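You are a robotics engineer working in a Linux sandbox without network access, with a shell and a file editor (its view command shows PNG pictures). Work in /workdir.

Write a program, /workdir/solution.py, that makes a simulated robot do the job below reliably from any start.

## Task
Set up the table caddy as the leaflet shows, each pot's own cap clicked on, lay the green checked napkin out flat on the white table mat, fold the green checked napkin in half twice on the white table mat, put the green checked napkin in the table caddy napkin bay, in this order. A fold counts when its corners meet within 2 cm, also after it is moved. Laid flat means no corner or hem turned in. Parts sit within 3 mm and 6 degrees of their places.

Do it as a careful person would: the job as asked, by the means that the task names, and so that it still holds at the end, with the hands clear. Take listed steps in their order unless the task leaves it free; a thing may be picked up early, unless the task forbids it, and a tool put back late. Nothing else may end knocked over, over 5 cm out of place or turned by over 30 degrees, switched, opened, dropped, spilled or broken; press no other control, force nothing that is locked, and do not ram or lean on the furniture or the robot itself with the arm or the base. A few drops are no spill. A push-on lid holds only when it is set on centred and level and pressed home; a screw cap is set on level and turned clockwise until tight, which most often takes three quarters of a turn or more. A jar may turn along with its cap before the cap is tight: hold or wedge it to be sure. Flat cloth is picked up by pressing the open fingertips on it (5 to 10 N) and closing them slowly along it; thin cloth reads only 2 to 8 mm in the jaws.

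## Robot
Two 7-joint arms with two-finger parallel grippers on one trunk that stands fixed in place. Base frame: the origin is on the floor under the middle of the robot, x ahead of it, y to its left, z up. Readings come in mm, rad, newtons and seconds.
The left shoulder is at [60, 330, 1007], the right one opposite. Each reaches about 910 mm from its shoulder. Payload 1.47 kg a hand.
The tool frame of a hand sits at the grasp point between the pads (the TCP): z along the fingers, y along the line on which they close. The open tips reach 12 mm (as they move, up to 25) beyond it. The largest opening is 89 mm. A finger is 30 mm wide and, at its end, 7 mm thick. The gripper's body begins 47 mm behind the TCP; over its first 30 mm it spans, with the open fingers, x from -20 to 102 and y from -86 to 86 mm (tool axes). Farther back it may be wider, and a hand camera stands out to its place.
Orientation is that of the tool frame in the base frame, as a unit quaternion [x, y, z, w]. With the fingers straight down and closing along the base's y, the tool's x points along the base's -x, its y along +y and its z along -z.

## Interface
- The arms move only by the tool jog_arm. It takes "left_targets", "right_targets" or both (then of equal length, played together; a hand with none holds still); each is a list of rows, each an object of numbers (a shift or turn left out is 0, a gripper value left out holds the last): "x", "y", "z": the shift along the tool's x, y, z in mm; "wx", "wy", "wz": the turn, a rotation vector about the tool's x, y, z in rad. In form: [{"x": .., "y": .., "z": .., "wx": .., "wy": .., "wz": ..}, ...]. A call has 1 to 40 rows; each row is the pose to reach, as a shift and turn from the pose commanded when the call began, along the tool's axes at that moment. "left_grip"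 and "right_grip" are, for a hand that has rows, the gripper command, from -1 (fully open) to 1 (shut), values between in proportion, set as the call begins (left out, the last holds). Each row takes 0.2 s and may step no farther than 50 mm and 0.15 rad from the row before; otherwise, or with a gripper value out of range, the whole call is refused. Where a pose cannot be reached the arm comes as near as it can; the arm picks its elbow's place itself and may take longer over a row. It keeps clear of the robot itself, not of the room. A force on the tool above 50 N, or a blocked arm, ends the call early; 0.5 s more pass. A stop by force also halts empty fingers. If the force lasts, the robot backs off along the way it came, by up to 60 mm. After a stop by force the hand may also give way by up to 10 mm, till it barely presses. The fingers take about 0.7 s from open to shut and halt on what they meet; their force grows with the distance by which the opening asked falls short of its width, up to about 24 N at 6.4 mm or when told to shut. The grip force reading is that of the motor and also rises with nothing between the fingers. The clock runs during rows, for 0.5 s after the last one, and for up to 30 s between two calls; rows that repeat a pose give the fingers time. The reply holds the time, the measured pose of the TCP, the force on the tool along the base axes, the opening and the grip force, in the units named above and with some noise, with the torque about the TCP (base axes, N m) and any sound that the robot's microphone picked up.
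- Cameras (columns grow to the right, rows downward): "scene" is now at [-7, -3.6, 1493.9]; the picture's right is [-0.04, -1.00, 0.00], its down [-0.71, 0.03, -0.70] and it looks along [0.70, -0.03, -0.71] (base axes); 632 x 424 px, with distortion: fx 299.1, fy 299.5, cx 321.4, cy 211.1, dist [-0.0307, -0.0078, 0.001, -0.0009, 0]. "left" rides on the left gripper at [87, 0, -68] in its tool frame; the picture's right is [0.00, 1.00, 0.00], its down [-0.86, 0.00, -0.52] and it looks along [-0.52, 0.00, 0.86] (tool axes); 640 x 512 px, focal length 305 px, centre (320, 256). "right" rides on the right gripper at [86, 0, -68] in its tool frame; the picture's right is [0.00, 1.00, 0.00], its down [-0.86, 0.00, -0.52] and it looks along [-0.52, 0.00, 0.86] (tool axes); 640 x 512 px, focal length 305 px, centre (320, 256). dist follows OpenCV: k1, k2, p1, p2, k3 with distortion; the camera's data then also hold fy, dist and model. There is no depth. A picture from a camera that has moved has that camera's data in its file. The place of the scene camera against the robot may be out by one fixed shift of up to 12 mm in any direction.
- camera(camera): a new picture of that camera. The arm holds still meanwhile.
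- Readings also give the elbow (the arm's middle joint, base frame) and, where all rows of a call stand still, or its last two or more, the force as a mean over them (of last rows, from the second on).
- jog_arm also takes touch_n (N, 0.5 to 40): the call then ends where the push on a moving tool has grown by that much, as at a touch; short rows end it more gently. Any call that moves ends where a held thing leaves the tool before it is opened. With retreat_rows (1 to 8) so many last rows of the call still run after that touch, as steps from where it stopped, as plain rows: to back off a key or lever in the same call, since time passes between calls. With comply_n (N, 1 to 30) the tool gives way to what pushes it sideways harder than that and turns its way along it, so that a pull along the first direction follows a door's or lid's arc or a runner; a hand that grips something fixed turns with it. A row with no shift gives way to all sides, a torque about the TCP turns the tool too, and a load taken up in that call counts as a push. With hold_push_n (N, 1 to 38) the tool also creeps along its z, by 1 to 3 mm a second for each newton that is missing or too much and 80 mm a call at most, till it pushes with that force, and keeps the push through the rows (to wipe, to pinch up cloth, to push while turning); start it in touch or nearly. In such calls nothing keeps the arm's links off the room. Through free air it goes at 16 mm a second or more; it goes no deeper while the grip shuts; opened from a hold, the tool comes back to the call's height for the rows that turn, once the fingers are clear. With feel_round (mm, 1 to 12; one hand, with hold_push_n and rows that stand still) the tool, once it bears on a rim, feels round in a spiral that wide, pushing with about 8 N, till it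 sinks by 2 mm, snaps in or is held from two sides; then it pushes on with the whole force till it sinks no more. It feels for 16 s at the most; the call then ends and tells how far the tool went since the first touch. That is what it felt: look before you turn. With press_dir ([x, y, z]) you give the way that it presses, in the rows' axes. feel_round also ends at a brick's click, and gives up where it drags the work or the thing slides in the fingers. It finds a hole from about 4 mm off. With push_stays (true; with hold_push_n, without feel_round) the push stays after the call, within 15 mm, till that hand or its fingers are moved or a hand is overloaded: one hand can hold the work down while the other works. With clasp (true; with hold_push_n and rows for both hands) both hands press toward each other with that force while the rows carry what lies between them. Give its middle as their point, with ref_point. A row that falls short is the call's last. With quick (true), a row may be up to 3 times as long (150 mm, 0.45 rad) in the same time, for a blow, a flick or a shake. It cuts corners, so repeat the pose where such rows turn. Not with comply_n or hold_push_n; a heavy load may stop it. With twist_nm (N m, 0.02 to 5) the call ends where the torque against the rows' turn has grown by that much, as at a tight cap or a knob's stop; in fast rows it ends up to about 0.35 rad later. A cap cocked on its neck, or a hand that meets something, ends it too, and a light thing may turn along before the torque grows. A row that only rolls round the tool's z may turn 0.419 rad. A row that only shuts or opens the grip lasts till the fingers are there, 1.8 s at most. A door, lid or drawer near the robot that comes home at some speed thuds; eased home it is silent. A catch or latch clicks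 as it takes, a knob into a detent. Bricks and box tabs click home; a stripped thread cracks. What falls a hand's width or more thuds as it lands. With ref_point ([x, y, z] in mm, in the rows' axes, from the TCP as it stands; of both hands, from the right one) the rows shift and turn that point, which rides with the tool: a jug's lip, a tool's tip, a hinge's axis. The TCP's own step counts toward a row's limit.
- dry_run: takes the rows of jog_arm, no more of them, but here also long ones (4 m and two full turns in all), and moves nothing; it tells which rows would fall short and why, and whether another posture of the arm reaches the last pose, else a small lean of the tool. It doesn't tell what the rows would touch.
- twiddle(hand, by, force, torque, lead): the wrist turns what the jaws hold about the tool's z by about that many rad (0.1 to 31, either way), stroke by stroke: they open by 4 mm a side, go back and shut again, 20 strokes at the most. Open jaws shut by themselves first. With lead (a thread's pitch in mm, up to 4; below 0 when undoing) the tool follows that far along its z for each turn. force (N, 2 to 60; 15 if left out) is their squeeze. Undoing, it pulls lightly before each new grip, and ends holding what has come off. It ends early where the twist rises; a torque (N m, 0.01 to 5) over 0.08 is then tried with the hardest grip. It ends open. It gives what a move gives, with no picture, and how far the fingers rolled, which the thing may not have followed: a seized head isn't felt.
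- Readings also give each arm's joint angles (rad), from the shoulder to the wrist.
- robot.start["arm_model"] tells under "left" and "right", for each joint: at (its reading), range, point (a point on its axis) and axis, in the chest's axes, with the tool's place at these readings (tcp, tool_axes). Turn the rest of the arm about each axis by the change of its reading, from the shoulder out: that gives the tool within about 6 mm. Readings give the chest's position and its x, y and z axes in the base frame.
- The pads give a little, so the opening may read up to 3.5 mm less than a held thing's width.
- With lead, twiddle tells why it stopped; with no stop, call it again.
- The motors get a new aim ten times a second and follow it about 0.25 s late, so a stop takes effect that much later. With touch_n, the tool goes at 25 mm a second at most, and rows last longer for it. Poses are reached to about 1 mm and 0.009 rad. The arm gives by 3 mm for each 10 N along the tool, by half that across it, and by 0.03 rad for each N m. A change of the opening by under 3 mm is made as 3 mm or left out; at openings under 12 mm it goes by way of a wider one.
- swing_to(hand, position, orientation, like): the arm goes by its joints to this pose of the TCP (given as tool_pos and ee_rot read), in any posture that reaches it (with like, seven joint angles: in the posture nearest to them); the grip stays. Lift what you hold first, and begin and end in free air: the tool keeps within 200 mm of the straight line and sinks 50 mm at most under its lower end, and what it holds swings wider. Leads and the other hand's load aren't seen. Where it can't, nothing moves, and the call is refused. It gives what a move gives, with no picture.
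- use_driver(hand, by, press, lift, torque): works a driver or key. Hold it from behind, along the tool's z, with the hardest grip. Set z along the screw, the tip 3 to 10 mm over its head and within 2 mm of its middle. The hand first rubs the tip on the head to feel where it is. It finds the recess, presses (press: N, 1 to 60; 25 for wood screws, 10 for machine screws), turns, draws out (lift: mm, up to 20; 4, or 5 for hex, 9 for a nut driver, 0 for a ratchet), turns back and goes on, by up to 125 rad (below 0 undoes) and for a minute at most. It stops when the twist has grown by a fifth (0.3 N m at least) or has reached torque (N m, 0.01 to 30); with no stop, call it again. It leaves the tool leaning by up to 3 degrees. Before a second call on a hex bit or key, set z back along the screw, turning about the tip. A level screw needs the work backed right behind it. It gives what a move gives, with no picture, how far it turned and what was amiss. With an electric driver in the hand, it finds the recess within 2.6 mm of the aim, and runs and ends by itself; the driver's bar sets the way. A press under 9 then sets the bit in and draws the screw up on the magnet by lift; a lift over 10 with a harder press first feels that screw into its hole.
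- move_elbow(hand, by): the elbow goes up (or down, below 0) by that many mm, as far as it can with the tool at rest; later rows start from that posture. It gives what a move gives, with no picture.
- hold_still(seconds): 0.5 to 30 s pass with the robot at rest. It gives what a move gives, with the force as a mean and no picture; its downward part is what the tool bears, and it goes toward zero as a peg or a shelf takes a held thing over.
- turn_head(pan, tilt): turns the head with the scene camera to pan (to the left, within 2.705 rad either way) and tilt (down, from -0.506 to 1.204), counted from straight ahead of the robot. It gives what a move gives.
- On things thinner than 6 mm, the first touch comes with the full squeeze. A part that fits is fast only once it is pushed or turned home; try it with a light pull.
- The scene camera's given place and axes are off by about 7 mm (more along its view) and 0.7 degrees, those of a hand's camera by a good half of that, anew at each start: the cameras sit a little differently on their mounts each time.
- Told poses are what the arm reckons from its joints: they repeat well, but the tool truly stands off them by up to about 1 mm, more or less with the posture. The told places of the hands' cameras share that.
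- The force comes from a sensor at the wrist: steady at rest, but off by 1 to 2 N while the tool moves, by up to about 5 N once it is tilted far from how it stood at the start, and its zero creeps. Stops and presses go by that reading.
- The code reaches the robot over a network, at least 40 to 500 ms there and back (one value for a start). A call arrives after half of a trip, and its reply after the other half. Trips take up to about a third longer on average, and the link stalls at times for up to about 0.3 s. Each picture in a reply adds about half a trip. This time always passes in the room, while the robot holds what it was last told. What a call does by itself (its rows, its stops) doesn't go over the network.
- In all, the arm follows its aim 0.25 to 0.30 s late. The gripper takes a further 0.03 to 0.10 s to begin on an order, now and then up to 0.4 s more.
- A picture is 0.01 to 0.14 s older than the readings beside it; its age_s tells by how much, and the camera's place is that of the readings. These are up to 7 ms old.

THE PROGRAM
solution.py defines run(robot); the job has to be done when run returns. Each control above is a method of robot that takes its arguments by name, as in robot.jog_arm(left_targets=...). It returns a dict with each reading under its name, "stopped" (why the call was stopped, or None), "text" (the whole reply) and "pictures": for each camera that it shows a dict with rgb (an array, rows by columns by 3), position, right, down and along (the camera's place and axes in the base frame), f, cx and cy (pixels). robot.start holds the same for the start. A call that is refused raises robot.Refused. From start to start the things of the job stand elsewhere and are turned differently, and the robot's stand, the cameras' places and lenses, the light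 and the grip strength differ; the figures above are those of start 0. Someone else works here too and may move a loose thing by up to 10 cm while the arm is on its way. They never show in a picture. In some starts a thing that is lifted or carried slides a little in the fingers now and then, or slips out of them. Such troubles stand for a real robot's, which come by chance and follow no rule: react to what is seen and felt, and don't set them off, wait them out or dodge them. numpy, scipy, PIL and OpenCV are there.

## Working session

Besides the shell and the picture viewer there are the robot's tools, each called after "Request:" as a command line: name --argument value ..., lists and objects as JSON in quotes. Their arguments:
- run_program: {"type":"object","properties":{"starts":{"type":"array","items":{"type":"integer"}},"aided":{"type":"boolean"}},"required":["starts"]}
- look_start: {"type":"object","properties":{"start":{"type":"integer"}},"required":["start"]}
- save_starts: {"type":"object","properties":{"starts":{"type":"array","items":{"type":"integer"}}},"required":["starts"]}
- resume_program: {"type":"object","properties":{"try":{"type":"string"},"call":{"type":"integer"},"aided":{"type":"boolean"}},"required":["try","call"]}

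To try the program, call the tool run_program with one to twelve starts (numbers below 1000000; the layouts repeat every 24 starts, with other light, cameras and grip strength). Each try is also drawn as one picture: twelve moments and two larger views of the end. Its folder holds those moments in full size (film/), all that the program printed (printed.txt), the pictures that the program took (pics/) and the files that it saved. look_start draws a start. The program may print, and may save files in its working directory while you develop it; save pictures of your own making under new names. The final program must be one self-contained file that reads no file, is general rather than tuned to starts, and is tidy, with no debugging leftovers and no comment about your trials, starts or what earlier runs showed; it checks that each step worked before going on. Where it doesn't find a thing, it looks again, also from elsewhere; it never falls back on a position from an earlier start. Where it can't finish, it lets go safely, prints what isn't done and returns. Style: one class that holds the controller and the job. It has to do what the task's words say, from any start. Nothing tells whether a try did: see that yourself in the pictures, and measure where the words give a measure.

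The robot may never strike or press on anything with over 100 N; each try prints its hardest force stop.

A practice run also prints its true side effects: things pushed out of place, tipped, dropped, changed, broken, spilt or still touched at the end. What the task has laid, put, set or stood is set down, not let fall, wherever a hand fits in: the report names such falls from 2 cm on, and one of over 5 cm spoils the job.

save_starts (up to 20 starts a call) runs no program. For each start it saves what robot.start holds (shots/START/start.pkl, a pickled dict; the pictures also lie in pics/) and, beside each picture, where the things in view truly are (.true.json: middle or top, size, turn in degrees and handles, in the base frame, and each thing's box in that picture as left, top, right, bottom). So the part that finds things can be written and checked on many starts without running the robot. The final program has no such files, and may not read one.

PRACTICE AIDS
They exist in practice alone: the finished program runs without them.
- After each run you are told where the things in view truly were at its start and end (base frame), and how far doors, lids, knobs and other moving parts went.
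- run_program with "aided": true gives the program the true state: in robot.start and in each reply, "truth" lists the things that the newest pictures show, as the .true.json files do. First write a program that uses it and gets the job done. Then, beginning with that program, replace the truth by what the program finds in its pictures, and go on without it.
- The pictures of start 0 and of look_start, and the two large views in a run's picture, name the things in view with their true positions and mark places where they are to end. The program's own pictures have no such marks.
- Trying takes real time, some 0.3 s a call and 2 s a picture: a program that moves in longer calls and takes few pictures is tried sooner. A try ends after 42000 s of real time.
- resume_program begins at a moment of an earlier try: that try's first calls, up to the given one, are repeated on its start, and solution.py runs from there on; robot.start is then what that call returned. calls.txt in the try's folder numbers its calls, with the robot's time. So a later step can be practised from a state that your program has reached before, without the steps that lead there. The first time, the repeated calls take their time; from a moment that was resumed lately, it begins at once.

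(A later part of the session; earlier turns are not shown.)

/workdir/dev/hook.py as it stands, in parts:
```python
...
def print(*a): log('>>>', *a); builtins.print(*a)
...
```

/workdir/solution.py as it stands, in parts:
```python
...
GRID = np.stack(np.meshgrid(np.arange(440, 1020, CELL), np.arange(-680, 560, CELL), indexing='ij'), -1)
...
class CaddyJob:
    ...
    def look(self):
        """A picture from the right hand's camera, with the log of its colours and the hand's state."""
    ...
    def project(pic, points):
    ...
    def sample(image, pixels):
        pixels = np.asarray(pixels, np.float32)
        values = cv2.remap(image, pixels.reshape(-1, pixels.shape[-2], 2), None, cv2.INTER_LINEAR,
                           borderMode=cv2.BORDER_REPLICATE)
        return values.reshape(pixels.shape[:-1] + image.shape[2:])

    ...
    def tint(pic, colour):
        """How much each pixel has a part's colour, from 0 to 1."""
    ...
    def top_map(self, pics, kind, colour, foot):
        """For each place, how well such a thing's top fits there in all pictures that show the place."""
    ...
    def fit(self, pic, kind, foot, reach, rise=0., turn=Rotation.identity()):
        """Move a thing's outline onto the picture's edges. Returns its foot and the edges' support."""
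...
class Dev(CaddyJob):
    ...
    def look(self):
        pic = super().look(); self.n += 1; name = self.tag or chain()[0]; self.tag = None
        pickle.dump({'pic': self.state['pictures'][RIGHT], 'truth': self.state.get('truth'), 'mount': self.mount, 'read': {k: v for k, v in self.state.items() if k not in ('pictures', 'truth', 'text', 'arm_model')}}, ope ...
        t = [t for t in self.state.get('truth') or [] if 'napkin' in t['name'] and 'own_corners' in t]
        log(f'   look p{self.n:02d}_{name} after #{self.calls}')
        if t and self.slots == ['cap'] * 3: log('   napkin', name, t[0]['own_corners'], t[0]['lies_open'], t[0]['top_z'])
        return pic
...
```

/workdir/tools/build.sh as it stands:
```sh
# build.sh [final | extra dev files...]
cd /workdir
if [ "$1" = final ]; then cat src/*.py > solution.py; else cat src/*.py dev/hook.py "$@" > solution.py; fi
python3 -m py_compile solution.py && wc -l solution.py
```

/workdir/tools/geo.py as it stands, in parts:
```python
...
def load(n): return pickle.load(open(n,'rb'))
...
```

```bash
cd /workdir; cat /tmp/u.py; echo ------; cat /tmp/v.py; echo -----; cat tools/mock.py tools/multi.py tools/logs.sh tools/corners.py; ls runs; df -h /workdir /tmp; du -sh runs
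```

```text
import sys,os,glob,pickle,re,time,numpy as np,runpy
os.chdir('/tmp'); G=runpy.run_path('/workdir/solution.py'); J=G['CaddyJob']
class R:
    Refused=Exception; start={}
    def camera(s,camera): return {'text':'','pictures':{'right':s.D['pic']},**s.D['read']}
def pic(j,f): j.robot.D=pickle.load(open(f,'rb')); return j.look()
for d in sorted(glob.glob('/workdir/runs/015_*')):
    j=J(R()); t=time.time(); pics=[pic(j,glob.glob(d+f'/p*_{n}.pkl')[0]) for n in 'ABC']; T={t['name']:t for t in j.robot.D['truth']}
    ok=j.find_caddy(pics); j.find_parts(pics); j.calibrate(pics); pics=[j.remounted(p,j.mount) for p in pics]; j.find_caddy(pics); j.find_parts(pics)
    N=dict(zip([(k,c) for k in ('pot','cap') for c in G['COLOURS']],('salt cellar','pepper pot','toothpick pot','white pot cap','red pot cap','green pot cap')))
    print(d[-7:],ok,j.mount,round(j.caddy[1]-90-T['wooden table caddy']['yaw'],1),[round(G['gap'](j.parts[k],T[n]['centre'])) if k in j.parts and n in T else None for k,n in N.items()],round(time.time()-t,1),end=' ')
    for i,(k,n) in enumerate(N.items()):
        p=pic(j,glob.glob(d+f'/p*_pick{i}.pkl')[0]); t=[t for t in j.robot.D['truth'] if t['name']==n][0]; f=j.confirm(p,*k,np.r_[t['centre'][:2],748],8,12); print(None if f is None else round(f[2]-748,1),end=' ')
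    print()
------
import sys,os,glob,pickle,re,time,numpy as np,runpy
os.chdir('/tmp'); G=runpy.run_path('/workdir/solution.py'); J=G['CaddyJob']
class R:
    Refused=Exception; start={}
    def camera(s,camera): return {'text':'','pictures':{'right':s.D['pic']},**s.D['read']}
def pic(j,f): j.robot.D=pickle.load(open(f,'rb')); return j.look()
for d in sorted(glob.glob('/workdir/runs/016_*')):
    j=J(R()); t=time.time(); pics=[pic(j,f) for f in sorted(glob.glob(d+'/p0[123]_*.pkl'))]; T={t['name']:t for t in j.robot.D['truth']}
    ok=j.find_caddy(pics); j.find_parts(pics); j.calibrate(pics); pics=[j.remounted(p,j.mount) for p in pics]; j.find_caddy(pics); j.find_parts(pics)
    N=dict(zip([(k,c) for k in ('pot','cap') for c in G['COLOURS']],('salt cellar','pepper pot','toothpick pot','white pot cap','red pot cap','green pot cap')))
    print(d[-7:],ok,j.mount,round(j.caddy[1]-90-T['wooden table caddy']['yaw'],1),[round(G['gap'](j.parts[k],T[n]['centre'])) if k in j.parts and n in T else None for k,n in N.items()],round(time.time()-t,1))
-----
"""Kinematic stand-in: checks row limits and replays saved pictures. usage: mock.py START pkl..."""
import sys, os, pickle, numpy as np, runpy, tempfile
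from scipy.spatial.transform import Rotation as Rot
class Refused(Exception): pass
class Mock:
    Refused = Refused
    def __init__(s, start, pics):
        s.start = pickle.load(open(f'/workdir/shots/{start}/start.pkl', 'rb')); s.pics = pics; s.n = 0
        s.start['truth'] = __import__('json').load(open(f'/workdir/shots/{start}/pics/000_scene.true.json'))['things']
        s.st = {k: v for k, v in s.start.items() if k not in ('pictures', 'truth', 'arm_model')}; s.st['text'] = 'taken'; s.st['stopped'] = None
    def out(s): s.n += 1; return dict(s.st)
    def jog_arm(s, **k):
        for h in ('left', 'right'):
            rows = k.get(h + '_targets')
            if not rows: continue
            assert 1 <= len(rows) <= 40
            p0 = np.array(s.st[h + '_tool_pos']); R0 = Rot.from_quat(s.st[h + '_ee_rot']); p, R = np.zeros(3), Rot.identity()
            for r in rows:
                q = np.array([r.get(a, 0) for a in 'xyz']); Q = Rot.from_rotvec([r.get(a, 0) for a in ('wx', 'wy', 'wz')])
                if np.linalg.norm(q - p) > 50 or (R.inv() * Q).magnitude() > 0.15: raise Refused(f'row too long {np.linalg.norm(q-p)} {(R.inv()*Q).magnitude()}')
                p, R = q, Q
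            if k.get('touch_n'): p = p * 0.3
            s.st[h + '_tool_pos'] = (p0 + R0.apply(p)).tolist(); s.st[h + '_ee_rot'] = (R0 * R).as_quat().tolist()
            if h + '_grip' in k: assert -1 <= k[h + '_grip'] <= 1; s.st[h + '_grip_width'] = max(2., (1 - k[h + '_grip']) * 44.5)
        s.st['time'] = round(s.st['time'] + 0.5 + 0.2 * len(rows or k.get('left_targets')), 1)
        return s.out()
    def swing_to(s, hand, position, orientation, like=None):
        s.st[hand + '_tool_pos'] = list(position); s.st[hand + '_ee_rot'] = list(orientation); s.st['time'] += 2; return s.out()
    def camera(s, camera):
        D = pickle.load(open(s.pics.pop(0) if len(s.pics) > 1 else s.pics[0], 'rb'))
        return {'text': 'taken', 'stopped': None, 'pictures': {camera: D['pic']}, 'truth': D.get('truth')}
    def hold_still(s, seconds): return s.out()
    def turn_head(s, pan, tilt): return s.out()
    def move_elbow(s, hand, by): return s.out()
if __name__ == '__main__':
    pics = [os.path.abspath(p) for p in sys.argv[2:]]; os.chdir(tempfile.mkdtemp())
    m = Mock(int(sys.argv[1]), pics); runpy.run_path('/workdir/solution.py')['run'](m); print('ok', m.n, 'calls', m.st['time'], 's', os.getcwd())
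import sys,glob,pickle,cv2,numpy as np,re
sys.path.insert(0,'/workdir/tools')
from geo import *
# multi.py run cols scale mode idx...   (mode: raw | ortho) rows=idx, cols=starts
run=sys.argv[1]; cols=int(sys.argv[2]); sc=float(sys.argv[3]); mode=sys.argv[4]
a=run.split('_')
ds=sorted(glob.glob(f'/workdir/runs/{int(a[0]):03d}_*'),key=lambda d:int(re.findall(r'\d+',d)[-1]))
if len(a)>1: ds=[d for d in ds if d.split('start')[-1] in a[1:]]
ims=[]
for key in sys.argv[5:]:
  for d in ds:
    fs=sorted(glob.glob(d+'/p[0-9]*.pkl'),key=lambda f:int(re.findall(r'/p(\d+)',f)[-1]))
    if key.lstrip('-').isdigit(): sel=[fs[int(key)-(int(key)>0)]] if abs(int(key))<=len(fs) else []
    elif key.endswith('$'): sel=[f for f in fs if key[:-1] in f.split('/')[-1]][-1:]
    else: sel=[f for f in fs if key in f.split('/')[-1]]
    for f in sel:
        D=pickle.load(open(f,'rb'))
        if mode!='raw':
            box=(490,950,-130,450) if mode=='ortho' else tuple(map(int,mode.split(',')))
            c=ortho(D['pic'],*box,743,sc)[:,:,::-1].copy()
            for t in D.get('truth') or []:
                for i,q in enumerate(t.get('own_corners',[])):
                    uv=(int((box[3]-q[1])*sc),int((box[1]-q[0])*sc)); cv2.circle(c,uv,3,(0,0,255),-1); cv2.putText(c,str(i),uv,0,0.5,(0,0,255),1)
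        else:
            im=D['pic']['rgb'][:,:,::-1]
            c=np.zeros((512,640,3),np.uint8); c[:im.shape[0],:im.shape[1]]=im
            c=cv2.resize(c,None,fx=sc,fy=sc,interpolation=cv2.INTER_CUBIC if sc>1 else cv2.INTER_AREA)
        cv2.putText(c,d.split('start')[-1]+' '+f.split('/')[-1][:-4],(4,16),0,0.55,(0,255,255),1); ims.append(c)
while len(ims)%cols: ims.append(ims[0]*0)
cv2.imwrite('/workdir/view/a.png',np.vstack([np.hstack(ims[i:i+cols]) for i in range(0,len(ims),cols)]))
# logs.sh RUN pattern
for d in $(ls -dv /workdir/runs/$(printf %03d $1)_*); do echo "== ${d##*start}"; grep -E "$2" $d/log.txt | sed -E 's/ q=.*//; s/ \([0-9]+s\)//; s/\.0([],])/\1/g' | cut -c1-${3:-170}; done
import sys,glob,re,ast,numpy as np
# corners.py RUN names... : per start, lies_open and corner spread for the named looks
run=int(sys.argv[1])
for d in sorted(glob.glob(f'/workdir/runs/{run:03d}_*'),key=lambda d:int(re.findall(r'\d+',d)[-1])):
    out=[]
    for l in open(d+'/log.txt'):
        m=re.match(r'\s+napkin (\S+) (\[\[.*\]\]) (\S+) (\S+)',l)
        if m and m[1] in sys.argv[2:]:
            K=np.array(ast.literal_eval(m[2])); D=np.linalg.norm(K[:,None]-K[None],axis=2)
            pr=min(max(D[0,1],D[2,3]),max(D[0,3],D[1,2]))
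            out.append(f"{m[1]} {m[3]} top{float(m[4])-740:.0f} pairs{pr:.0f} all{D.max():.0f}")
    print(d.split('start')[-1],' | '.join(out))
002_start1
004_start0
005_start0
006_start0
006_start1
007_start0
007_start1
007_start2
007_start3
007_start4
007_start5
008_start0
008_start1
008_start2
008_start3
008_start4
008_start5
009_start0
009_start1
009_start10
009_start11
009_start2
009_start3
009_start4
009_start5
009_start8
009_start9
010_start0
010_start1
010_start10
010_start11
010_start2
010_start3
010_start4
010_start5
010_start6
010_start7
010_start8
010_start9
011_start0
011_start1
011_start10
011_start11
011_start2
011_start3
011_start4
011_start5
011_start6
011_start7
011_start8
011_start9
012_start0
012_start1
012_start10
012_start11
012_start2
012_start3
012_start4
012_start5
012_start6
012_start7
012_start8
012_start9
013_start7
014_start11
015_start0
015_start1
015_start16
015_start2
015_start3
015_start4
015_start7
015_start9
016_start16
016_start19
016_start4
016_start7
Filesystem      Size  Used Avail Use% Mounted on
/dev/vda        252G  2.6G   79G   4% /
/dev/vda        252G  2.6G   79G   4% /
1.1G	runs
```

```bash
cd /workdir; cat dev/core.py dev/vis.py dev/e8.py dev/e9.py
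```

```text
import numpy as np, cv2, pickle, time
from scipy.spatial.transform import Rotation as Rot
LOG = open('log.txt', 'w')
def print(*a):
    LOG.write(' '.join(map(str, a)) + '\n'); LOG.flush()
np.set_printoptions(precision=1, suppress=True, linewidth=160, legacy='1.25')
DOWN = Rot.from_matrix([[1, 0, 0], [0, -1, 0], [0, 0, -1]])
SH = {'left': np.array([60, 330, 1007.]), 'right': np.array([60, -330, 1007.])}
TIP = 24.
def unit(v): v = np.asarray(v, float); return v / max(np.linalg.norm(v), 1e-9)
def deg(v): return np.degrees(np.arctan2(v[1], v[0]))
def vec(a): return np.array([np.cos(np.radians(a)), np.sin(np.radians(a))])
def wrap(a): return (a + 180) % 360 - 180
def az(h, p): return deg(np.asarray(p[:2]) - SH[h][:2])
def P(xy, z, yaw, lean=(0, 0)): return np.array([xy[0], xy[1], z, yaw, lean[0], lean[1]], float)
def rot(s): return Rot.from_rotvec(np.radians([s[5], -s[4], 0])) * Rot.from_euler('z', s[3], degrees=True) * DOWN
def wrist(h, s):
    z = rot(s).apply([0, 0, 1]); c = s[:3] - 271 * z - SH[h]
    return c - 76 * unit(c - z * (c @ z))
def wrist_span(h, s): return np.linalg.norm(wrist(h, s))
def shoulder(h, s):
    w = wrist(h, s); d = np.linalg.norm(w)
    return np.degrees(np.arccos(w[2] / d) - np.arccos(np.clip((297.7 ** 2 + d * d - 351.2 ** 2) / (2 * 297.7 * d), -1, 1))) - 10.2
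def within(h, s, span=605):
    """s leant outward or inward as far as the arm needs"""
    r = vec(az(h, s)); c = s[:3] - SH[h]
    top = 74 + np.degrees(np.arctan2(c[2], np.hypot(c[0], c[1])))
    s = s.copy()
    while wrist_span(h, s) > span and s[4:] @ r < top: s[4:] += 0.5 * r
    while shoulder(h, s) < 16 and wrist_span(h, s) < span - 3 and s[4:] @ r > -40: s[4:] -= 0.5 * r
    return s

class Base:
    def __init__(s, robot):
        s.r = robot; s.last = robot.start; s.n = 0; s.dt = 0
    def pose(s, h):
        return np.array(s.last[h + '_tool_pos'], float), Rot.from_quat(s.last[h + '_ee_rot'])
    def at(s, h):
        p, R = s.pose(h); z = R.apply([0, 0, 1])
        lean = unit(z[:2]) * np.degrees(np.arccos(np.clip(-z[2], -1, 1)))
        x = (Rot.from_rotvec(np.radians([lean[1], -lean[0], 0])).inv() * R).apply([1, 0, 0])
        t = p + TIP * z; a = az(h, t)
        return P(t, t[2], a + wrap(deg(x) - a), lean)
    def call(s, name, **k):
        t = time.time()
        r = getattr(s.r, name)(**k)
        s.last = {**s.last, **r}; s.reply = r; s.dt = time.time() - t
        if 'left_elbow' in r and r['left_elbow'][1] > 385 and s.last['time'] > 6: print('   ! ELBOW', r['left_elbow'], r['left_joint angles'])
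        for l in r['text'].split('\n'):
            if 'as much as was asked' in l: continue
            if l != 'taken' and not l.startswith(('time', 'left_', 'right_', 'chest', 'head', 'left joints', 'right joints', 'stops so', 'hardest press', 'the force on the tool changed')): print('   !', l[:200])
        return r
    def show(s, tag, *hs):
        L = s.last
        for h in hs:
            print(f"{tag} t={L['time']} {h[0]} {s.at(h).round(0).astype(int).tolist()} F={L[h+'_force']} w={L[h+'_grip_width']} gf={L[h+'_grip_force']} q={np.round(L[h+'_joint angles'],2).tolist()} el={L[h+'_elbow']}")
    def go(s, paths, grip={}, step=45., turn=0.14, wait=0, span=605, **k):
        hs = list(paths); n = max(len(v) for v in paths.values())
        way = {h: [s.at(h)] + list(paths[h]) + [paths[h][-1]] * (n - len(paths[h])) for h in hs}
        tcp = lambda q: (q[:3] - TIP * rot(q).apply([0, 0, 1]), rot(q))
        def parts(u, v): return int(np.ceil(max(max(np.linalg.norm(v[h][0] - u[h][0]) / step, (u[h][1].inv() * v[h][1]).magnitude() / turn, 1e-6) for h in hs)))
        knots = [{h: s.pose(h) for h in hs}]
        for i in range(n):
            ends = {h: (way[h][i] if i == 0 else within(h, way[h][i], span), within(h, way[h][i + 1], span)) for h in hs}
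            m = parts(*({h: tcp(e[j]) for h, e in ends.items()} for j in (0, 1)))
            m = max(m, int(np.ceil(max(abs(b[3] - a[3]) for a, b in ends.values()) / np.degrees(turn))))
            knots += [{h: tcp(within(h, a + (b - a) * j / m, span + 15) if j < m else b) for h, (a, b) in ends.items()} for j in range(1, m + 1)]
        rows = []; step = min(49., step * 1.3); turn = 0.147
        for u, v in zip(knots, knots[1:]):
            m = parts(u, v)
            rows += [{h: (u[h][0] + (v[h][0] - u[h][0]) * j / m, u[h][1] * Rot.from_rotvec((u[h][1].inv() * v[h][1]).as_rotvec() * j / m)) for h in hs} for j in range(1, m + 1)]
        rows = [{h: s.pose(h) for h in hs}] * wait + rows
        while rows:
            a = {}
            for h in hs:
                p0, R0 = s.pose(h)
                a[h + '_targets'] = [dict(zip(('x', 'y', 'z', 'wx', 'wy', 'wz'), map(float, (*R0.inv().apply(r[h][0] - p0), *(R0.inv() * r[h][1]).as_rotvec())))) for r in rows[:40]]
                if h in grip: a[h + '_grip'] = 1 - 2 * grip[h] / 89
            r = s.call('jog_arm', **a, **k); rows = rows[39:] if len(rows) > 40 else []
            if r['stopped']: break
        return r
    def nudge(s, shifts, n=1, grip={}, **k):
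        a = {}
        for h, d in shifts.items():
            v = s.pose(h)[1].inv().apply(d)
            a[h + '_targets'] = [dict(zip('xyz', map(float, v * (i + 1) / n))) for i in range(n)]
            if h in grip: a[h + '_grip'] = 1 - 2 * grip[h] / 89
        return s.call('jog_arm', **a, **k)
    def swing(s, h, q):
        q = within(h, q); R = rot(q); sg = -1 if h == 'left' else 1
        return s.call('swing_to', hand=h, position=(q[:3] - TIP * R.apply([0, 0, 1])).tolist(), orientation=R.as_quat().tolist(),
                      like=[np.radians(az(h, q)) * sg, 0.4, 0, 1.4, 0, 1.0, np.radians(wrap(q[3] - az(h, q))) * -sg])
    def look(s, cam, name=None):
        r = s.call('camera', camera=cam)
        pic = r['pictures'][cam]
        s.n += 1
        pickle.dump({'pic': pic, 'truth': r.get('truth'), 'read': {k:v for k,v in s.last.items() if k not in ('pictures','truth','text')}}, open(f'p{s.n:02d}_{name or cam}.pkl', 'wb'))
        for t in r.get('truth') or []:
            if t['name'] == 'green checked napkin': print('   napkin', name, t['own_corners'], t['lies_open'], t['top_z'])
        return pic
    def truth(s, name):
        for t in s.last.get('truth') or []:
            if t['name'] == name: return t
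    def pinch_pose(s, h, xy, yaw):
        q = P(xy, 741, yaw)
        for t in range(0, 50):
            q[4:] = t * vec(yaw)
            if wrist_span(h, q) < 612: break
        else: q[4:] = 0
        return q
    def pinch(s, spec, w=50, plain=False, layers=1):
        dip = {h: 15 * np.sin(np.radians(np.hypot(*q[4:]))) for h, q in spec.items()}
        s.go({h: [q + [0, 0, 70, 0, 0, 0], q + [0, 0, dip[h] + 9 + 3 * layers, 0, 0, 0]] for h, q in spec.items()}, {h: w for h in spec}, step=48, span=640)
        for h in spec:
            s.nudge({h: [0, 0, -30]}, touch_n=4); s.show('touch', h)
            if not plain:
                d = s.pose(h)[1].inv().apply([0, 0, -1]).tolist()
                s.nudge({h: [0, 0, 0]}, 3, hold_push_n=7, press_dir=d)
                s.nudge({h: [0, 0, 0]}, 4, {h: 0}, hold_push_n=7, press_dir=d); s.show('shut', h)
        if plain:
            s.nudge({h: [0, 0, -1.5] for h in spec}, 1); s.show('press', *spec)
            s.nudge({h: [0, 0, 1] for h in spec}, 1, {h: w / 2 for h in spec}); s.show('half', *spec)
            s.nudge({h: [0, 0, 0] for h in spec}, 2, {h: 0 for h in spec}); s.show('shut', *spec)
        s.nudge({h: [0, 0, 15] for h in spec}); s.show('held', *spec)
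    def stretch(s, most):
        l, r = s.at('left'), s.at('right'); u = unit(l[:3] - r[:3]); d = np.linalg.norm(l[:3] - r[:3])
        e = (most - d) / 2
        s.nudge({'left': u * e, 'right': -u * e}, max(1, int(e / 5)), touch_n=3); s.show('taut', 'left', 'right')
        return np.linalg.norm(s.at('left')[:3] - s.at('right')[:3])
def ray(p,uv):
    uv=np.asarray(uv,float).reshape(-1,2)
    K=np.array([[p['f'],0,p['cx']],[0,p.get('fy',p['f']),p['cy']],[0,0,1]])
    n=cv2.undistortPoints(uv[:,None],K,np.array(p.get('dist',np.zeros(5)),float))[:,0]
    return n[:,:1]*np.array(p['right'])+n[:,1:]*np.array(p['down'])+np.array(p['along'])
def onz(p,uv,z):
    d=ray(p,uv); o=np.array(p['position']); return o+d*((z-o[2])/d[:,2:])
def proj(p,P):
    P=np.asarray(P,float); sh=P.shape[:-1]
    q=(P.reshape(-1,3)-p['position'])@np.array([p['right'],p['down'],p['along']]).T
    x,y=q[:,0]/q[:,2],q[:,1]/q[:,2]
    k1,k2,p1,p2,k3=p.get('dist',np.zeros(5)); r=x*x+y*y; k=1+r*(k1+r*(k2+r*k3))
    u=x*k+2*p1*x*y+p2*(r+2*x*x); v=y*k+p1*(r+2*y*y)+2*p2*x*y
    return np.stack([p['f']*u+p['cx'],p.get('fy',p['f'])*v+p['cy']],-1).reshape(*sh,2)
def ortho(p,x0,x1,y0,y1,z,s=1.):
    X,Y=np.meshgrid(np.arange(x1,x0,-1/s),np.arange(y1,y0,-1/s),indexing='ij')
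    uv=proj(p,np.stack([X,Y,X*0+z],-1)).astype(np.float32)
    return cv2.remap(p['rgb'],uv[...,0],uv[...,1],cv2.INTER_CUBIC)
X0, X1, Y0, Y1 = 480, 980, -160, 540
def px2xy(uv): uv = np.asarray(uv, float); return np.stack([X1 - uv[..., 1], Y1 - uv[..., 0]], -1)
def cloth_contour(pic):
    o = ortho(pic, X0, X1, Y0, Y1, 743).astype(np.float32)
    g = ((o[..., 1] - o[..., 0]) / (o.sum(2) + 20) > 0.03).astype(np.uint8)
    g = cv2.morphologyEx(g, cv2.MORPH_OPEN, np.ones((3, 3)))
    g = cv2.morphologyEx(g, cv2.MORPH_CLOSE, cv2.getStructuringElement(cv2.MORPH_ELLIPSE, (25, 25)))
    c = max(cv2.findContours(g, cv2.RETR_EXTERNAL, cv2.CHAIN_APPROX_NONE)[0], key=cv2.contourArea)
    return px2xy(c[:, 0])
def walk(c, p, d, sgn):
    i = np.argmin(np.linalg.norm(c - p[:2], axis=1)); j = i
    for _ in range(len(c)):
        j = (j + sgn) % len(c)
        if np.linalg.norm(c[j] - c[i]) >= d: break
    return c[j]
def U(q, dz): return q + [0, 0, dz, 0, 0, 0]
def pair(x, z, ym, d, yl, yr, lean=(0, 0)): return P((x, ym + d / 2), z, yl, lean), P((x, ym - d / 2), z, yr, lean)
N = 'green checked napkin'
PARK = P((680, 390), 900, 0)
def survey(b, name, at=(660, 70)):
    b.go({'right': [P(at, 990, 30, 28 * vec(30))]}, {'right': 89}, step=48)
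    pic = b.look('right', name)
    return pic, np.array(b.truth(N)['own_corners'])[:, :2]
def order(K):
    o = np.argsort(K[:, 0]); nl, nr = sorted(o[:2], key=lambda i: -K[i, 1]); fl, fr = sorted(o[2:], key=lambda i: -K[i, 1])
    return nl, nr, fl, fr
def slide(b, spec, force):
    ends = [within(h, P(e, 741, 0), 612) for h, (a, e) in spec.items()]
    ln = max((q[4:] for q in ends), key=np.linalg.norm); yaw = deg(ln) if np.linalg.norm(ln) > 1 else 0
    dip = 15 * np.sin(np.radians(np.linalg.norm(ln)))
    b.go({h: [P(a, 830, yaw, ln), P(a, 741 + dip + 10, yaw, ln)] for h, (a, e) in spec.items()}, {h: 0 for h in spec}, step=48, span=640)
    for h in spec: b.nudge({h: [0, 0, -30]}, touch_n=3)
    n = int(max(np.linalg.norm(e - a) for a, e in spec.values()) / 12) + 1
    kw = dict(hold_push_n=force, press_dir=b.pose(h)[1].inv().apply([0, 0, -1]).tolist())
    b.nudge({h: [0, 0, 0] for h in spec}, 2, **kw)
    b.nudge({h: [*(e - a), 0] for h, (a, e) in spec.items()}, n, **kw); b.show('slid', *spec)
    b.nudge({h: [0, 0, 90] for h in spec}, 2)
def ridge(b, spec, w, force, layers=1):
    dip = {h: 15 * np.sin(np.radians(np.hypot(*q[4:]))) for h, q in spec.items()}
    b.go({h: [U(q, 80), U(q, dip[h] + 6 + 4 * layers)] for h, q in spec.items()}, {h: w for h in spec}, step=48, span=640)
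    for h in spec:
        b.nudge({h: [0, 0, -40]}, touch_n=4)
        d = b.pose(h)[1].inv().apply([0, 0, -1]).tolist()
        b.nudge({h: [0, 0, 0]}, 3, hold_push_n=force, press_dir=d); b.show('press', h)
        b.nudge({h: [0, 0, 0]}, 1, {h: 0}, hold_push_n=force, press_dir=d); b.show('shut', h)
    b.nudge({h: [0, 0, 25] for h in spec}, 2); b.show('held', *spec)
def run(robot):
    b = Base(robot); k = which(robot) % 12
    def both(W, **kw): return b.go({'left': [w[0] for w in W], 'right': [w[1] for w in W]}, **kw)
    b.swing('left', P((760, 320), 870, 0))
    b.swing('right', P((600, -330), 930, 0))
    A = np.array([834, 322.]); hem = vec(172); inw = vec(262)
    ridge(b, {'left': b.pinch_pose('left', A + 17 * hem + 10 * inw, -8)}, 44, 7)
    q = b.at('left')
    b.go({'left': [P((780, 290), 900, q[3]), P((660, -70), 1180, 65), P((660, -40), 1140, 65), P((660, 100), 1080, 65), P((660, 375), 770, 60)]}); b.show('kite', 'left')
    b.go({'right': [P((660, 60), 960, 35, 28 * vec(35))]}, step=48)
    c = cloth_contour(b.look('right', 'kite'))
    C = np.array(b.truth(N)['own_corners'][1])
    sgn = max((1, -1), key=lambda s: walk(c, C, 70, s)[0])
    t = unit(walk(c, C, 90, sgn) - walk(c, C, 20, sgn)); n = np.array([-t[1], t[0]]); n *= np.sign(n @ (c.mean(0) - C[:2]))
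    ln = 90
    while ln < 200 and abs((walk(c, C, ln + 10, sgn) - walk(c, C, 50, sgn)) @ n) < 12: ln += 10
    s = max(80, ln - 35)
    p = walk(c, C, s, sgn) + 15 * n
    ridge(b, {'right': b.pinch_pose('right', p, deg(t))}, 50, 7)
    l, r = b.at('left'), b.at('right')
    both([(U(l, 120) - [10, 0, 0, 0, 0, 0], U(r, 120) - [20, 0, 0, 0, 0, 0]), pair(610, 1050, 140, 290, 30, 10)])
    d = b.stretch(420) - 8; print('L', d)
    both([pair(480, 1010, 140, d, 30, 10), pair(480, 950, 140, d, 30, 10), pair(600, 890, 140, d, 30, 10), pair(790, 790, 150, d, 30, 10), pair(850, 760, 150, d, 30, 10)], step=38); b.show('mid', 'left')
    r = b.at('right')
    b.go({'right': [r + [-25, -10, 60, 0, 0, 0], P((680, 60), 980, 35, 28 * vec(35))]}, {'right': 60}, wait=1, step=48)
    c = cloth_contour(b.look('right', 'mid'))
    K = np.array(b.truth(N)['own_corners'])
    D = min(K[[0, 2]], key=lambda q: q[0])[:2]
    e = sorted([unit(walk(c, D, 110, s) - walk(c, D, 20, s)) for s in (1, -1)], key=lambda v: -v[1])
    hem = e[0]; inw = np.array([hem[1], -hem[0]])
    ridge(b, {'right': b.pinch_pose('right', D + 20 * hem + 30 * inw, deg(hem))}, 44, 7)
    l, r = b.at('left'), b.at('right')
    both([(U(l, 150) - [60, 20, 0, 0, 0, 0], U(r, 150) + [20, -60, 0, 0, 0, 0]), pair(700, 1085, 100, 260, 90, 90)])
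    d = b.stretch(350) - 5; print('L', d)
    pr = lambda x, z, lean=(0, 0): pair(x, z, 100, d, 90, 90, lean)
    xr = 520
    both([pr(860, 1085), pr(858, 1050), pr(810, 990), pr(620, 790), pr(xr, 756)], step=35); b.show('laid', 'left', 'right')
    both([pr(xr - 35, 775), pr(xr - 35, 850), pr(xr + 80, 900)], grip={'left': 36, 'right': 36}, wait=1, step=30); b.show('off', 'left')
    b.go({'left': [PARK]}, step=48)
    pic, K = survey(b, 'laid')
    nl, nr, fl, fr = order(K)
    u = unit(K[fl] - K[fr]); v = np.array([u[1], -u[0]])
    slide(b, {'left': (K[fl] - 25 * u - 25 * v, np.array([888 - 25, 100 + 168 - 25.])), 'right': (K[fr] + 25 * u - 25 * v, np.array([888 - 25, 100 - 168 + 25.]))}, 6)
    b.go({'left': [PARK]}, step=48)
    pic, K = survey(b, 'flat')
    # fold 1
    nl, nr, fl, fr = order(K)
    ml, mr = (K[nl] + K[fl]) / 2, (K[nr] + K[fr]) / 2; u = unit(ml - mr)
    ridge(b, {'left': b.pinch_pose('left', ml - 20 * u, deg(u)), 'right': b.pinch_pose('right', mr + 20 * u, deg(u))}, 44, 7)
    l, r = b.at('left'), b.at('right'); d = np.linalg.norm(l[:2] - r[:2])
    pr = lambda x, z, lean=(0, 0): pair(x, z, 100, d, 90, 90, lean)
    ln = (30, 0)
    both([(U(l, 150), U(r, 150)), pr(800, 915), pr(790, 880), pr(680, 790, ln), pr(590, 750, ln)], step=28, span=625); b.show('laid1', 'left', 'right')
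    both([pr(555, 775, ln), pr(550, 830, ln), pr(620, 900)], grip={'left': 30, 'right': 30}, wait=1, step=25)
    b.go({'left': [PARK]}, step=48)
    pic, K = survey(b, 'fold1', (620, 50))
    # fold 2
    l, r = (K[nl] + K[fl]) / 2, (K[nr] + K[fr]) / 2; u = unit(l - r); v = np.array([u[1], -u[0]]); m = (l + r) / 2
    w, f = ((36, 10), (28, 10), (36, 14), (44, 10), (28, 14), (22, 10), (36, 10), (44, 10), (36, 14), (50, 14), (28, 10), (40, 12))[k]
    if k < 6:
        ridge(b, {'right': b.pinch_pose('right', m - 84 * v, deg(v))}, w, f, 2)
        r = b.at('right'); x = r[0]; fw = r[4]
        b.go({'right': [U(r, 165)]}, step=25, span=635)
        b.look('scene', 'hang2')
        ln = (fw, 30); x = 650
        b.go({'right': [P((x, 150), 925, 0, (fw, 12)), P((x, 135), 880, 0, (fw, 12)), P((x, 40), 790, 0, ln), P((x, -30), 755, 0, ln)]}, step=25, span=635); b.show('laid2', 'right')
        b.go({'right': [P((x, -55), 785, 0, ln), P((x, -60), 880, 0, ln)]}, {'right': 36}, wait=1, step=25)
        side = 'right'
    else:
        b.go({'right': [P((560, -60), 900, 0, (25, 0))]}, step=48)
        ridge(b, {'left': b.pinch_pose('left', m - 20 * v, deg(v)), 'right': P(m - 147 * v, 741, deg(v), 28 * v)}, w, f, 2)
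        l, r = b.at('left'), b.at('right'); d = np.linalg.norm(l[:2] - r[:2]); dz = r[2] - l[2]
        both([(U(l, 160), U(r, 160))], step=25, span=635)
        b.look('scene', 'hang2')
        def duo(x, y, z, a, ln=(0, 0)): return P(np.array([x, y]) + d / 2 * vec(a), z, a, ln), P(np.array([x, y]) - d / 2 * vec(a), z + dz, a, 28 * vec(a) + ln)
        if k < 9:
            ln = (0, 15)
            both([duo(650, 120, 925, 0), duo(650, 110, 880, 0), duo(650, 30, 790, 0, ln), duo(650, -30, 752, 0, ln)], step=25, span=635); b.show('laid2', 'left', 'right')
            both([duo(650, -55, 785, 0, ln), duo(650, -55, 880, 0, ln)], grip={'left': 30, 'right': 30}, wait=1, step=25, span=635)
            side = 'right'
        else:
            ln = (25, 0)
            both([duo(690, 80, 930, 45), duo(760, 70, 930, 90), duo(790, 60, 915, 90), duo(780, 60, 880, 90), duo(680, 60, 790, 90, ln), duo(600, 60, 752, 90, ln)], step=25, span=635); b.show('laid2', 'left', 'right')
            both([duo(565, 60, 780, 90, ln), duo(580, 60, 880, 90)], grip={'left': 30, 'right': 30}, wait=1, step=25, span=635)
            side = 'near'
        l = b.at('left')
        b.go({'left': [l + [20, 60, 30, 0, 0, 0], PARK]}, step=48)
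    pic, K = survey(b, 'fold2', (600, 0))
    bay = b.truth('table caddy napkin bay') or [t for t in robot.start['truth'] if 'bay' in t['name']][0]
    print(bay)
    c = cloth_contour(pic).astype(np.float32)
    box = cv2.boxPoints(cv2.minAreaRect(c)); mids = (box + np.roll(box, 1, 0)) / 2
    e = mids[np.argmin(mids[:, 1] if side == 'right' else mids[:, 0])]; inw = unit(box.mean(0) - e)
    print('box', box.round().tolist(), 'edge', e, deg(inw))
    off, w = ((6, 40), (14, 44), (33, 36))[k % 3]
    ridge(b, {'right': b.pinch_pose('right', e + off * inw, wrap(deg(inw) - 90 if side == 'right' else deg(inw) + 90))}, w, 11, 5)
    r = b.at('right')
    b.go({'right': [r + [50 * inw[0], 50 * inw[1], 60, 0, 0, 0], r + [110 * inw[0], 110 * inw[1], 200, 0, 0, 0]]}, step=25, span=635)
    b.look('scene', 'hang3')
    a = bay['yaw'] + 90; o = np.array(bay['top'][:2]); s = vec(a + 90)
    b.go({'right': [P(o + 140 * s, 960, a), P(o + 110 * s, 930, a), P(o + 20 * s, 830, a, 20 * s), P(o - 60 * s, 762, a, 28 * s)]}, step=25, span=635); b.show('laid3', 'right')
    b.look('scene', 'laid3')
    b.go({'right': [P(o - 80 * s, 800, a, 28 * s), P(o - 80 * s, 880, a, 28 * s)]}, {'right': 30}, wait=1, step=25, span=635)
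    b.go({'right': [P(o - [60, 0], 980, 0, (28, 0))]}, {'right': 89}, step=48)
    b.look('right', 'end')
def U(q, dz): return q + [0, 0, dz, 0, 0, 0]
def pair(x, z, ym, d, yl, yr, lean=(0, 0)): return P((x, ym + d / 2), z, yl, lean), P((x, ym - d / 2), z, yr, lean)
N = 'green checked napkin'
PARK = P((680, 390), 900, 0)
def survey(b, name, at=(660, 70)):
    b.go({'right': [P(at, 990, 30, 28 * vec(30))]}, {'right': 89}, step=48)
    pic = b.look('right', name)
    return pic, np.array(b.truth(N)['own_corners'])[:, :2]
def order(K):
    o = np.argsort(K[:, 0]); nl, nr = sorted(o[:2], key=lambda i: -K[i, 1]); fl, fr = sorted(o[2:], key=lambda i: -K[i, 1])
    return nl, nr, fl, fr
def slide(b, spec, force):
    ends = [within(h, P(e, 741, 0), 612) for h, (a, e) in spec.items()]
    ln = max((q[4:] for q in ends), key=np.linalg.norm); yaw = deg(ln) if np.linalg.norm(ln) > 1 else 0
    dip = 15 * np.sin(np.radians(np.linalg.norm(ln)))
    b.go({h: [P(a, 830, yaw, ln), P(a, 741 + dip + 10, yaw, ln)] for h, (a, e) in spec.items()}, {h: 0 for h in spec}, step=48, span=640)
    for h in spec: b.nudge({h: [0, 0, -30]}, touch_n=3)
    n = int(max(np.linalg.norm(e - a) for a, e in spec.values()) / 12) + 1
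    kw = dict(hold_push_n=force, press_dir=b.pose(h)[1].inv().apply([0, 0, -1]).tolist())
    b.nudge({h: [0, 0, 0] for h in spec}, 2, **kw)
    b.nudge({h: [*(e - a), 0] for h, (a, e) in spec.items()}, n, **kw); b.show('slid', *spec)
    b.nudge({h: [0, 0, 90] for h in spec}, 2)

def ridge(b, spec, w, force, layers=1, steps=1, serial=False):
    dip = {h: 15 * np.sin(np.radians(np.hypot(*q[4:]))) for h, q in spec.items()}
    b.go({h: [U(q, 80), U(q, dip[h] + 6 + 4 * layers)] for h, q in spec.items()}, {h: w for h in spec}, step=48, span=640)
    for h in spec: b.nudge({h: [0, 0, -40]}, touch_n=4)
    for hs in ([[h] for h in spec][::-1] if serial else [list(spec)]):
        z = {h: [0, 0, 0] for h in hs}
        b.nudge(z, 3, hold_push_n=force); b.show('press', *hs)
        for i in range(steps): b.nudge(z, 1, {h: w * (steps - 1 - i) / steps for h in hs}, hold_push_n=force); b.show('shut', *hs)
    b.nudge({h: [0, 0, 25] for h in spec}, 2); b.show('held', *spec)
def edge_of(pic, toward):
    c = cloth_contour(pic).astype(np.float32)
    box = cv2.boxPoints(cv2.minAreaRect(c)); mids = (box + np.roll(box, 1, 0)) / 2
    e = mids[np.argmax(mids @ toward)]; print('box', box.round().tolist())
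    return e, unit(box.mean(0) - e)
def fold2(b, K, w, f, steps, serial, lean):
    def both(W, **kw): return b.go({'left': [w[0] for w in W], 'right': [w[1] for w in W]}, **kw)
    o = np.argsort(K[:, 1]); r, l = K[o[:2]].mean(0), K[o[2:]].mean(0)
    u = unit(l - r); v = np.array([u[1], -u[0]]); m = (l + r) / 2
    b.go({'right': [P((560, -60), 900, 0, (25, 0))]}, step=48)
    ridge(b, {'left': b.pinch_pose('left', m - 22 * v, deg(v)), 'right': P(m - 132 * v, 741, deg(v), 28 * v)}, w, f, 2, steps, serial)
    l, r = b.at('left'), b.at('right'); d = np.linalg.norm(l[:2] - r[:2]); dz = 4
    def duo(x, y, z, a, ln=(0, 0)): return P(np.array([x, y]) + d / 2 * vec(a), z, a, ln), P(np.array([x, y]) - d / 2 * vec(a), z + dz, a, 28 * vec(a) + ln)
    both([duo(*((l + r)[:2] / 2), 915, 0), duo(700, 80, 920, 45), duo(770, 70, 920, 90), duo(800, 60, 905, 90)], step=28, span=635)
    b.look('scene', 'hang2')
    ln = (lean, 0)
    both([duo(790, 60, 870, 90), duo(700, 60, 790, 90, ln), duo(620, 60, 751, 90, ln)], step=25, span=635); b.show('laid2', 'left', 'right')
    b.look('scene', 'laid2')
    both([duo(565, 60, 753, 90, ln), duo(560, 60, 800, 90, ln), duo(600, 60, 880, 90)], grip={'left': 16, 'right': 16}, wait=1, step=20, span=635)
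    l = b.at('left')
    b.go({'left': [l + [20, 60, 30, 0, 0, 0], PARK]}, step=48)
def take(b, pic, inner, outer, f):
    e, inw = edge_of(pic, [-1, 0])
    ridge(b, {'right': b.pinch_pose('right', e + (inner - outer) / 2 * inw, deg(inw) + 90)}, inner + outer, f, 5)
    r = b.at('right')
    b.go({'right': [r + [50 * inw[0], 50 * inw[1], 70, 0, 0, 0], r + [120 * inw[0], 120 * inw[1], 175, 0, 0, 0]]}, step=25, span=635)
    b.show('hang3', 'right'); b.look('scene', 'hang3')
def run(robot):
    b = Base(robot); b.call('hold_still', seconds=0.5); k = which(robot)
    b.look('right', 'fold1'); K = np.array(b.truth(N)['own_corners'])[:, :2]
    w, f, steps, serial, lean, inner, outer = {7: (64, 10, 1, False, 30, 36, 8), 11: (64, 12, 3, False, 42, 30, 14), 2: (76, 12, 1, False, 30, 42, 12), 9: (64, 12, 1, True, 42, 36, 20)}[k]
    fold2(b, K, w, f, steps, serial, lean)
    pic, K = survey(b, 'fold2', (600, 30))
    take(b, pic, inner, outer, 11)
    ln = (lean, 0)
    b.go({'right': [P((790, 50), 910, 90), P((780, 50), 875, 90), P((700, 50), 795, 90, ln), P((620, 50), 753, 90, ln)]}, step=25, span=635)
    b.go({'right': [P((565, 50), 753, 90, ln), P((560, 50), 800, 90, ln), P((600, 50), 880, 90)]}, {'right': 16}, wait=1, step=20, span=635)
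    pic, K = survey(b, 'again', (600, 30))
```

```bash
cd /workdir; bash tools/build.sh; python3 /tmp/v.py; python3 tools/multi.py 16_4_16 3 0.8 raw 1 2 3; python3 - <<'E'
import cv2
a=cv2.imread('/workdir/view/a.png'); print(a.shape)
E
```

```text
735 solution.py
start16 True [-1.  -0.8  2.  -0.2  0.1 -0.4] -0.0 [2, 64, 2, 2, 2, 2] 5.1
start19 True [ 2.9  1.   2.4  0.2 -0.1 -0.6] -0.4 [2, 71, 2, 2, 2, 2] 4.9
_start4 True [ 1.9 -3.   2.3 -0.3 -0.7 -1.2] 0.2 [81, 67, 1, 99, 96, 2] 4.8
_start7 True [ -0.6  -0.3 -11.9  -0.1  -1.3   0.9] -0.3 [1, 73, 1, 1, 96, 0] 4.7
(820, 1536, 3)
```

View /workdir/view/a.png

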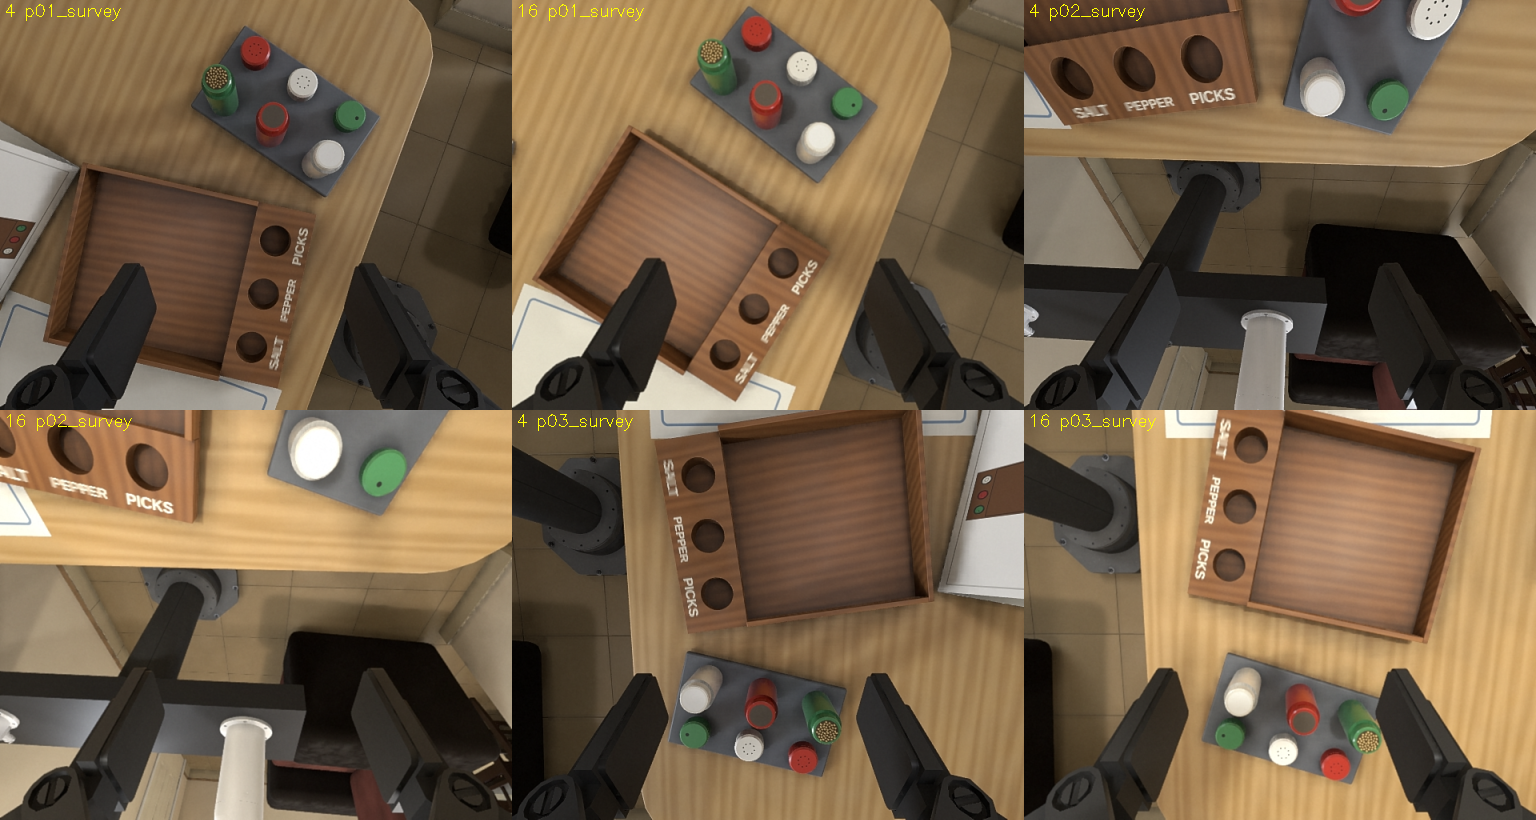

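```bash
cd /workdir; cat > /tmp/w.py <<'E'
import sys,os,glob,pickle,re,time,numpy as np,runpy
os.chdir('/tmp'); G=runpy.run_path('/workdir/solution.py'); J=G['CaddyJob']; GRID=G['GRID']
class R:
    Refused=Exception; start={}
    def camera(s,camera): return {'text':'','pictures':{'right':s.D['pic']},**s.D['read']}
def pic(j,f): j.robot.D=pickle.load(open(f,'rb')); return j.look()
for d in sorted(glob.glob('/workdir/runs/016_*')):
    j=J(R()); pics=[pic(j,f) for f in sorted(glob.glob(d+'/p0[123]_*.pkl'))]; T={t['name']:t for t in j.robot.D['truth']}
    for kind,col,n in (('pot','red','pepper pot'),('cap','red','red pot cap'),('pot','white','salt cellar'),('cap','white','white pot cap')):
        c=np.array(T[n]['centre'][:2]); near=np.linalg.norm(GRID-c,axis=2)<10
        out=[]
        for p in pics:
            m=j.top_map([p],kind,col,748); f,s=j.fit(p,kind,np.r_[c,748],10)
            ring=j.sample(j.tint(p,col),j.project(p,f+G['SHAPES'][kind][-1][0][1]*G['UP']+13.3*G['CIRCLE'])).mean()
            out.append(f"{m[near].max():.2f}/{s:.2f}/{ring:.2f}")
        m=j.top_map(pics,kind,col,748)
        print(d[-7:],n,out,'all',round(float(m[near].max()),2),'far',round(float(m[np.linalg.norm(GRID-c,axis=2)>25].max()),2))
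E
python3 /tmp/w.py
```

```text
start16 pepper pot ['0.89/0.45/1.00', '0.00/0.00/0.00', '0.84/0.44/1.00'] all 0.84 far 0.89
start16 red pot cap ['0.88/0.48/1.00', '0.00/0.00/0.00', '0.84/0.49/1.00'] all 0.83 far 0.86
start16 salt cellar ['0.98/0.45/1.00', '1.00/0.36/1.00', '0.88/0.43/1.00'] all 0.88 far 0.94
start16 white pot cap ['1.00/0.50/1.00', '0.00/0.00/0.00', '0.99/0.50/1.00'] all 0.96 far 0.68
start19 pepper pot ['0.89/0.47/1.00', '0.00/0.00/0.50', '0.85/0.47/1.00'] all 0.83 far 0.91
start19 red pot cap ['0.89/0.49/1.00', '0.00/0.00/0.00', '0.87/0.52/1.00'] all 0.79 far 0.79
start19 salt cellar ['0.96/0.42/1.00', '0.81/0.40/1.00', '0.97/0.41/0.94'] all 0.78 far 0.9
start19 white pot cap ['1.00/0.50/1.00', '0.00/0.00/0.52', '1.00/0.52/1.00'] all 0.9 far 0.71
_start4 pepper pot ['0.97/0.48/1.00', '0.00/0.00/0.39', '0.86/0.48/1.00'] all 0.85 far 1.0
_start4 red pot cap ['0.92/0.54/1.00', '0.00/0.00/0.00', '0.86/0.54/1.00'] all 0.79 far 0.84
_start4 salt cellar ['0.96/0.45/1.00', '0.81/0.37/1.00', '0.88/0.41/1.00'] all 0.75 far 0.99
_start4 white pot cap ['0.98/0.54/1.00', '0.62/0.51/0.99', '0.97/0.56/1.00'] all 0.77 far 0.68
_start7 pepper pot ['0.93/0.42/0.87', '0.00/0.00/0.09', '0.88/0.44/0.64'] all 0.88 far 0.92
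_start7 red pot cap ['0.97/0.50/1.00', '0.00/0.00/0.00', '0.95/0.48/1.00'] all 0.95 far 0.85
_start7 salt cellar ['0.97/0.42/0.88', '0.95/0.37/0.94', '0.95/0.43/0.58'] all 0.87 far 0.91
_start7 white pot cap ['1.00/0.57/1.00', '0.00/0.00/0.50', '1.00/0.57/1.00'] all 1.0 far 0.7
```

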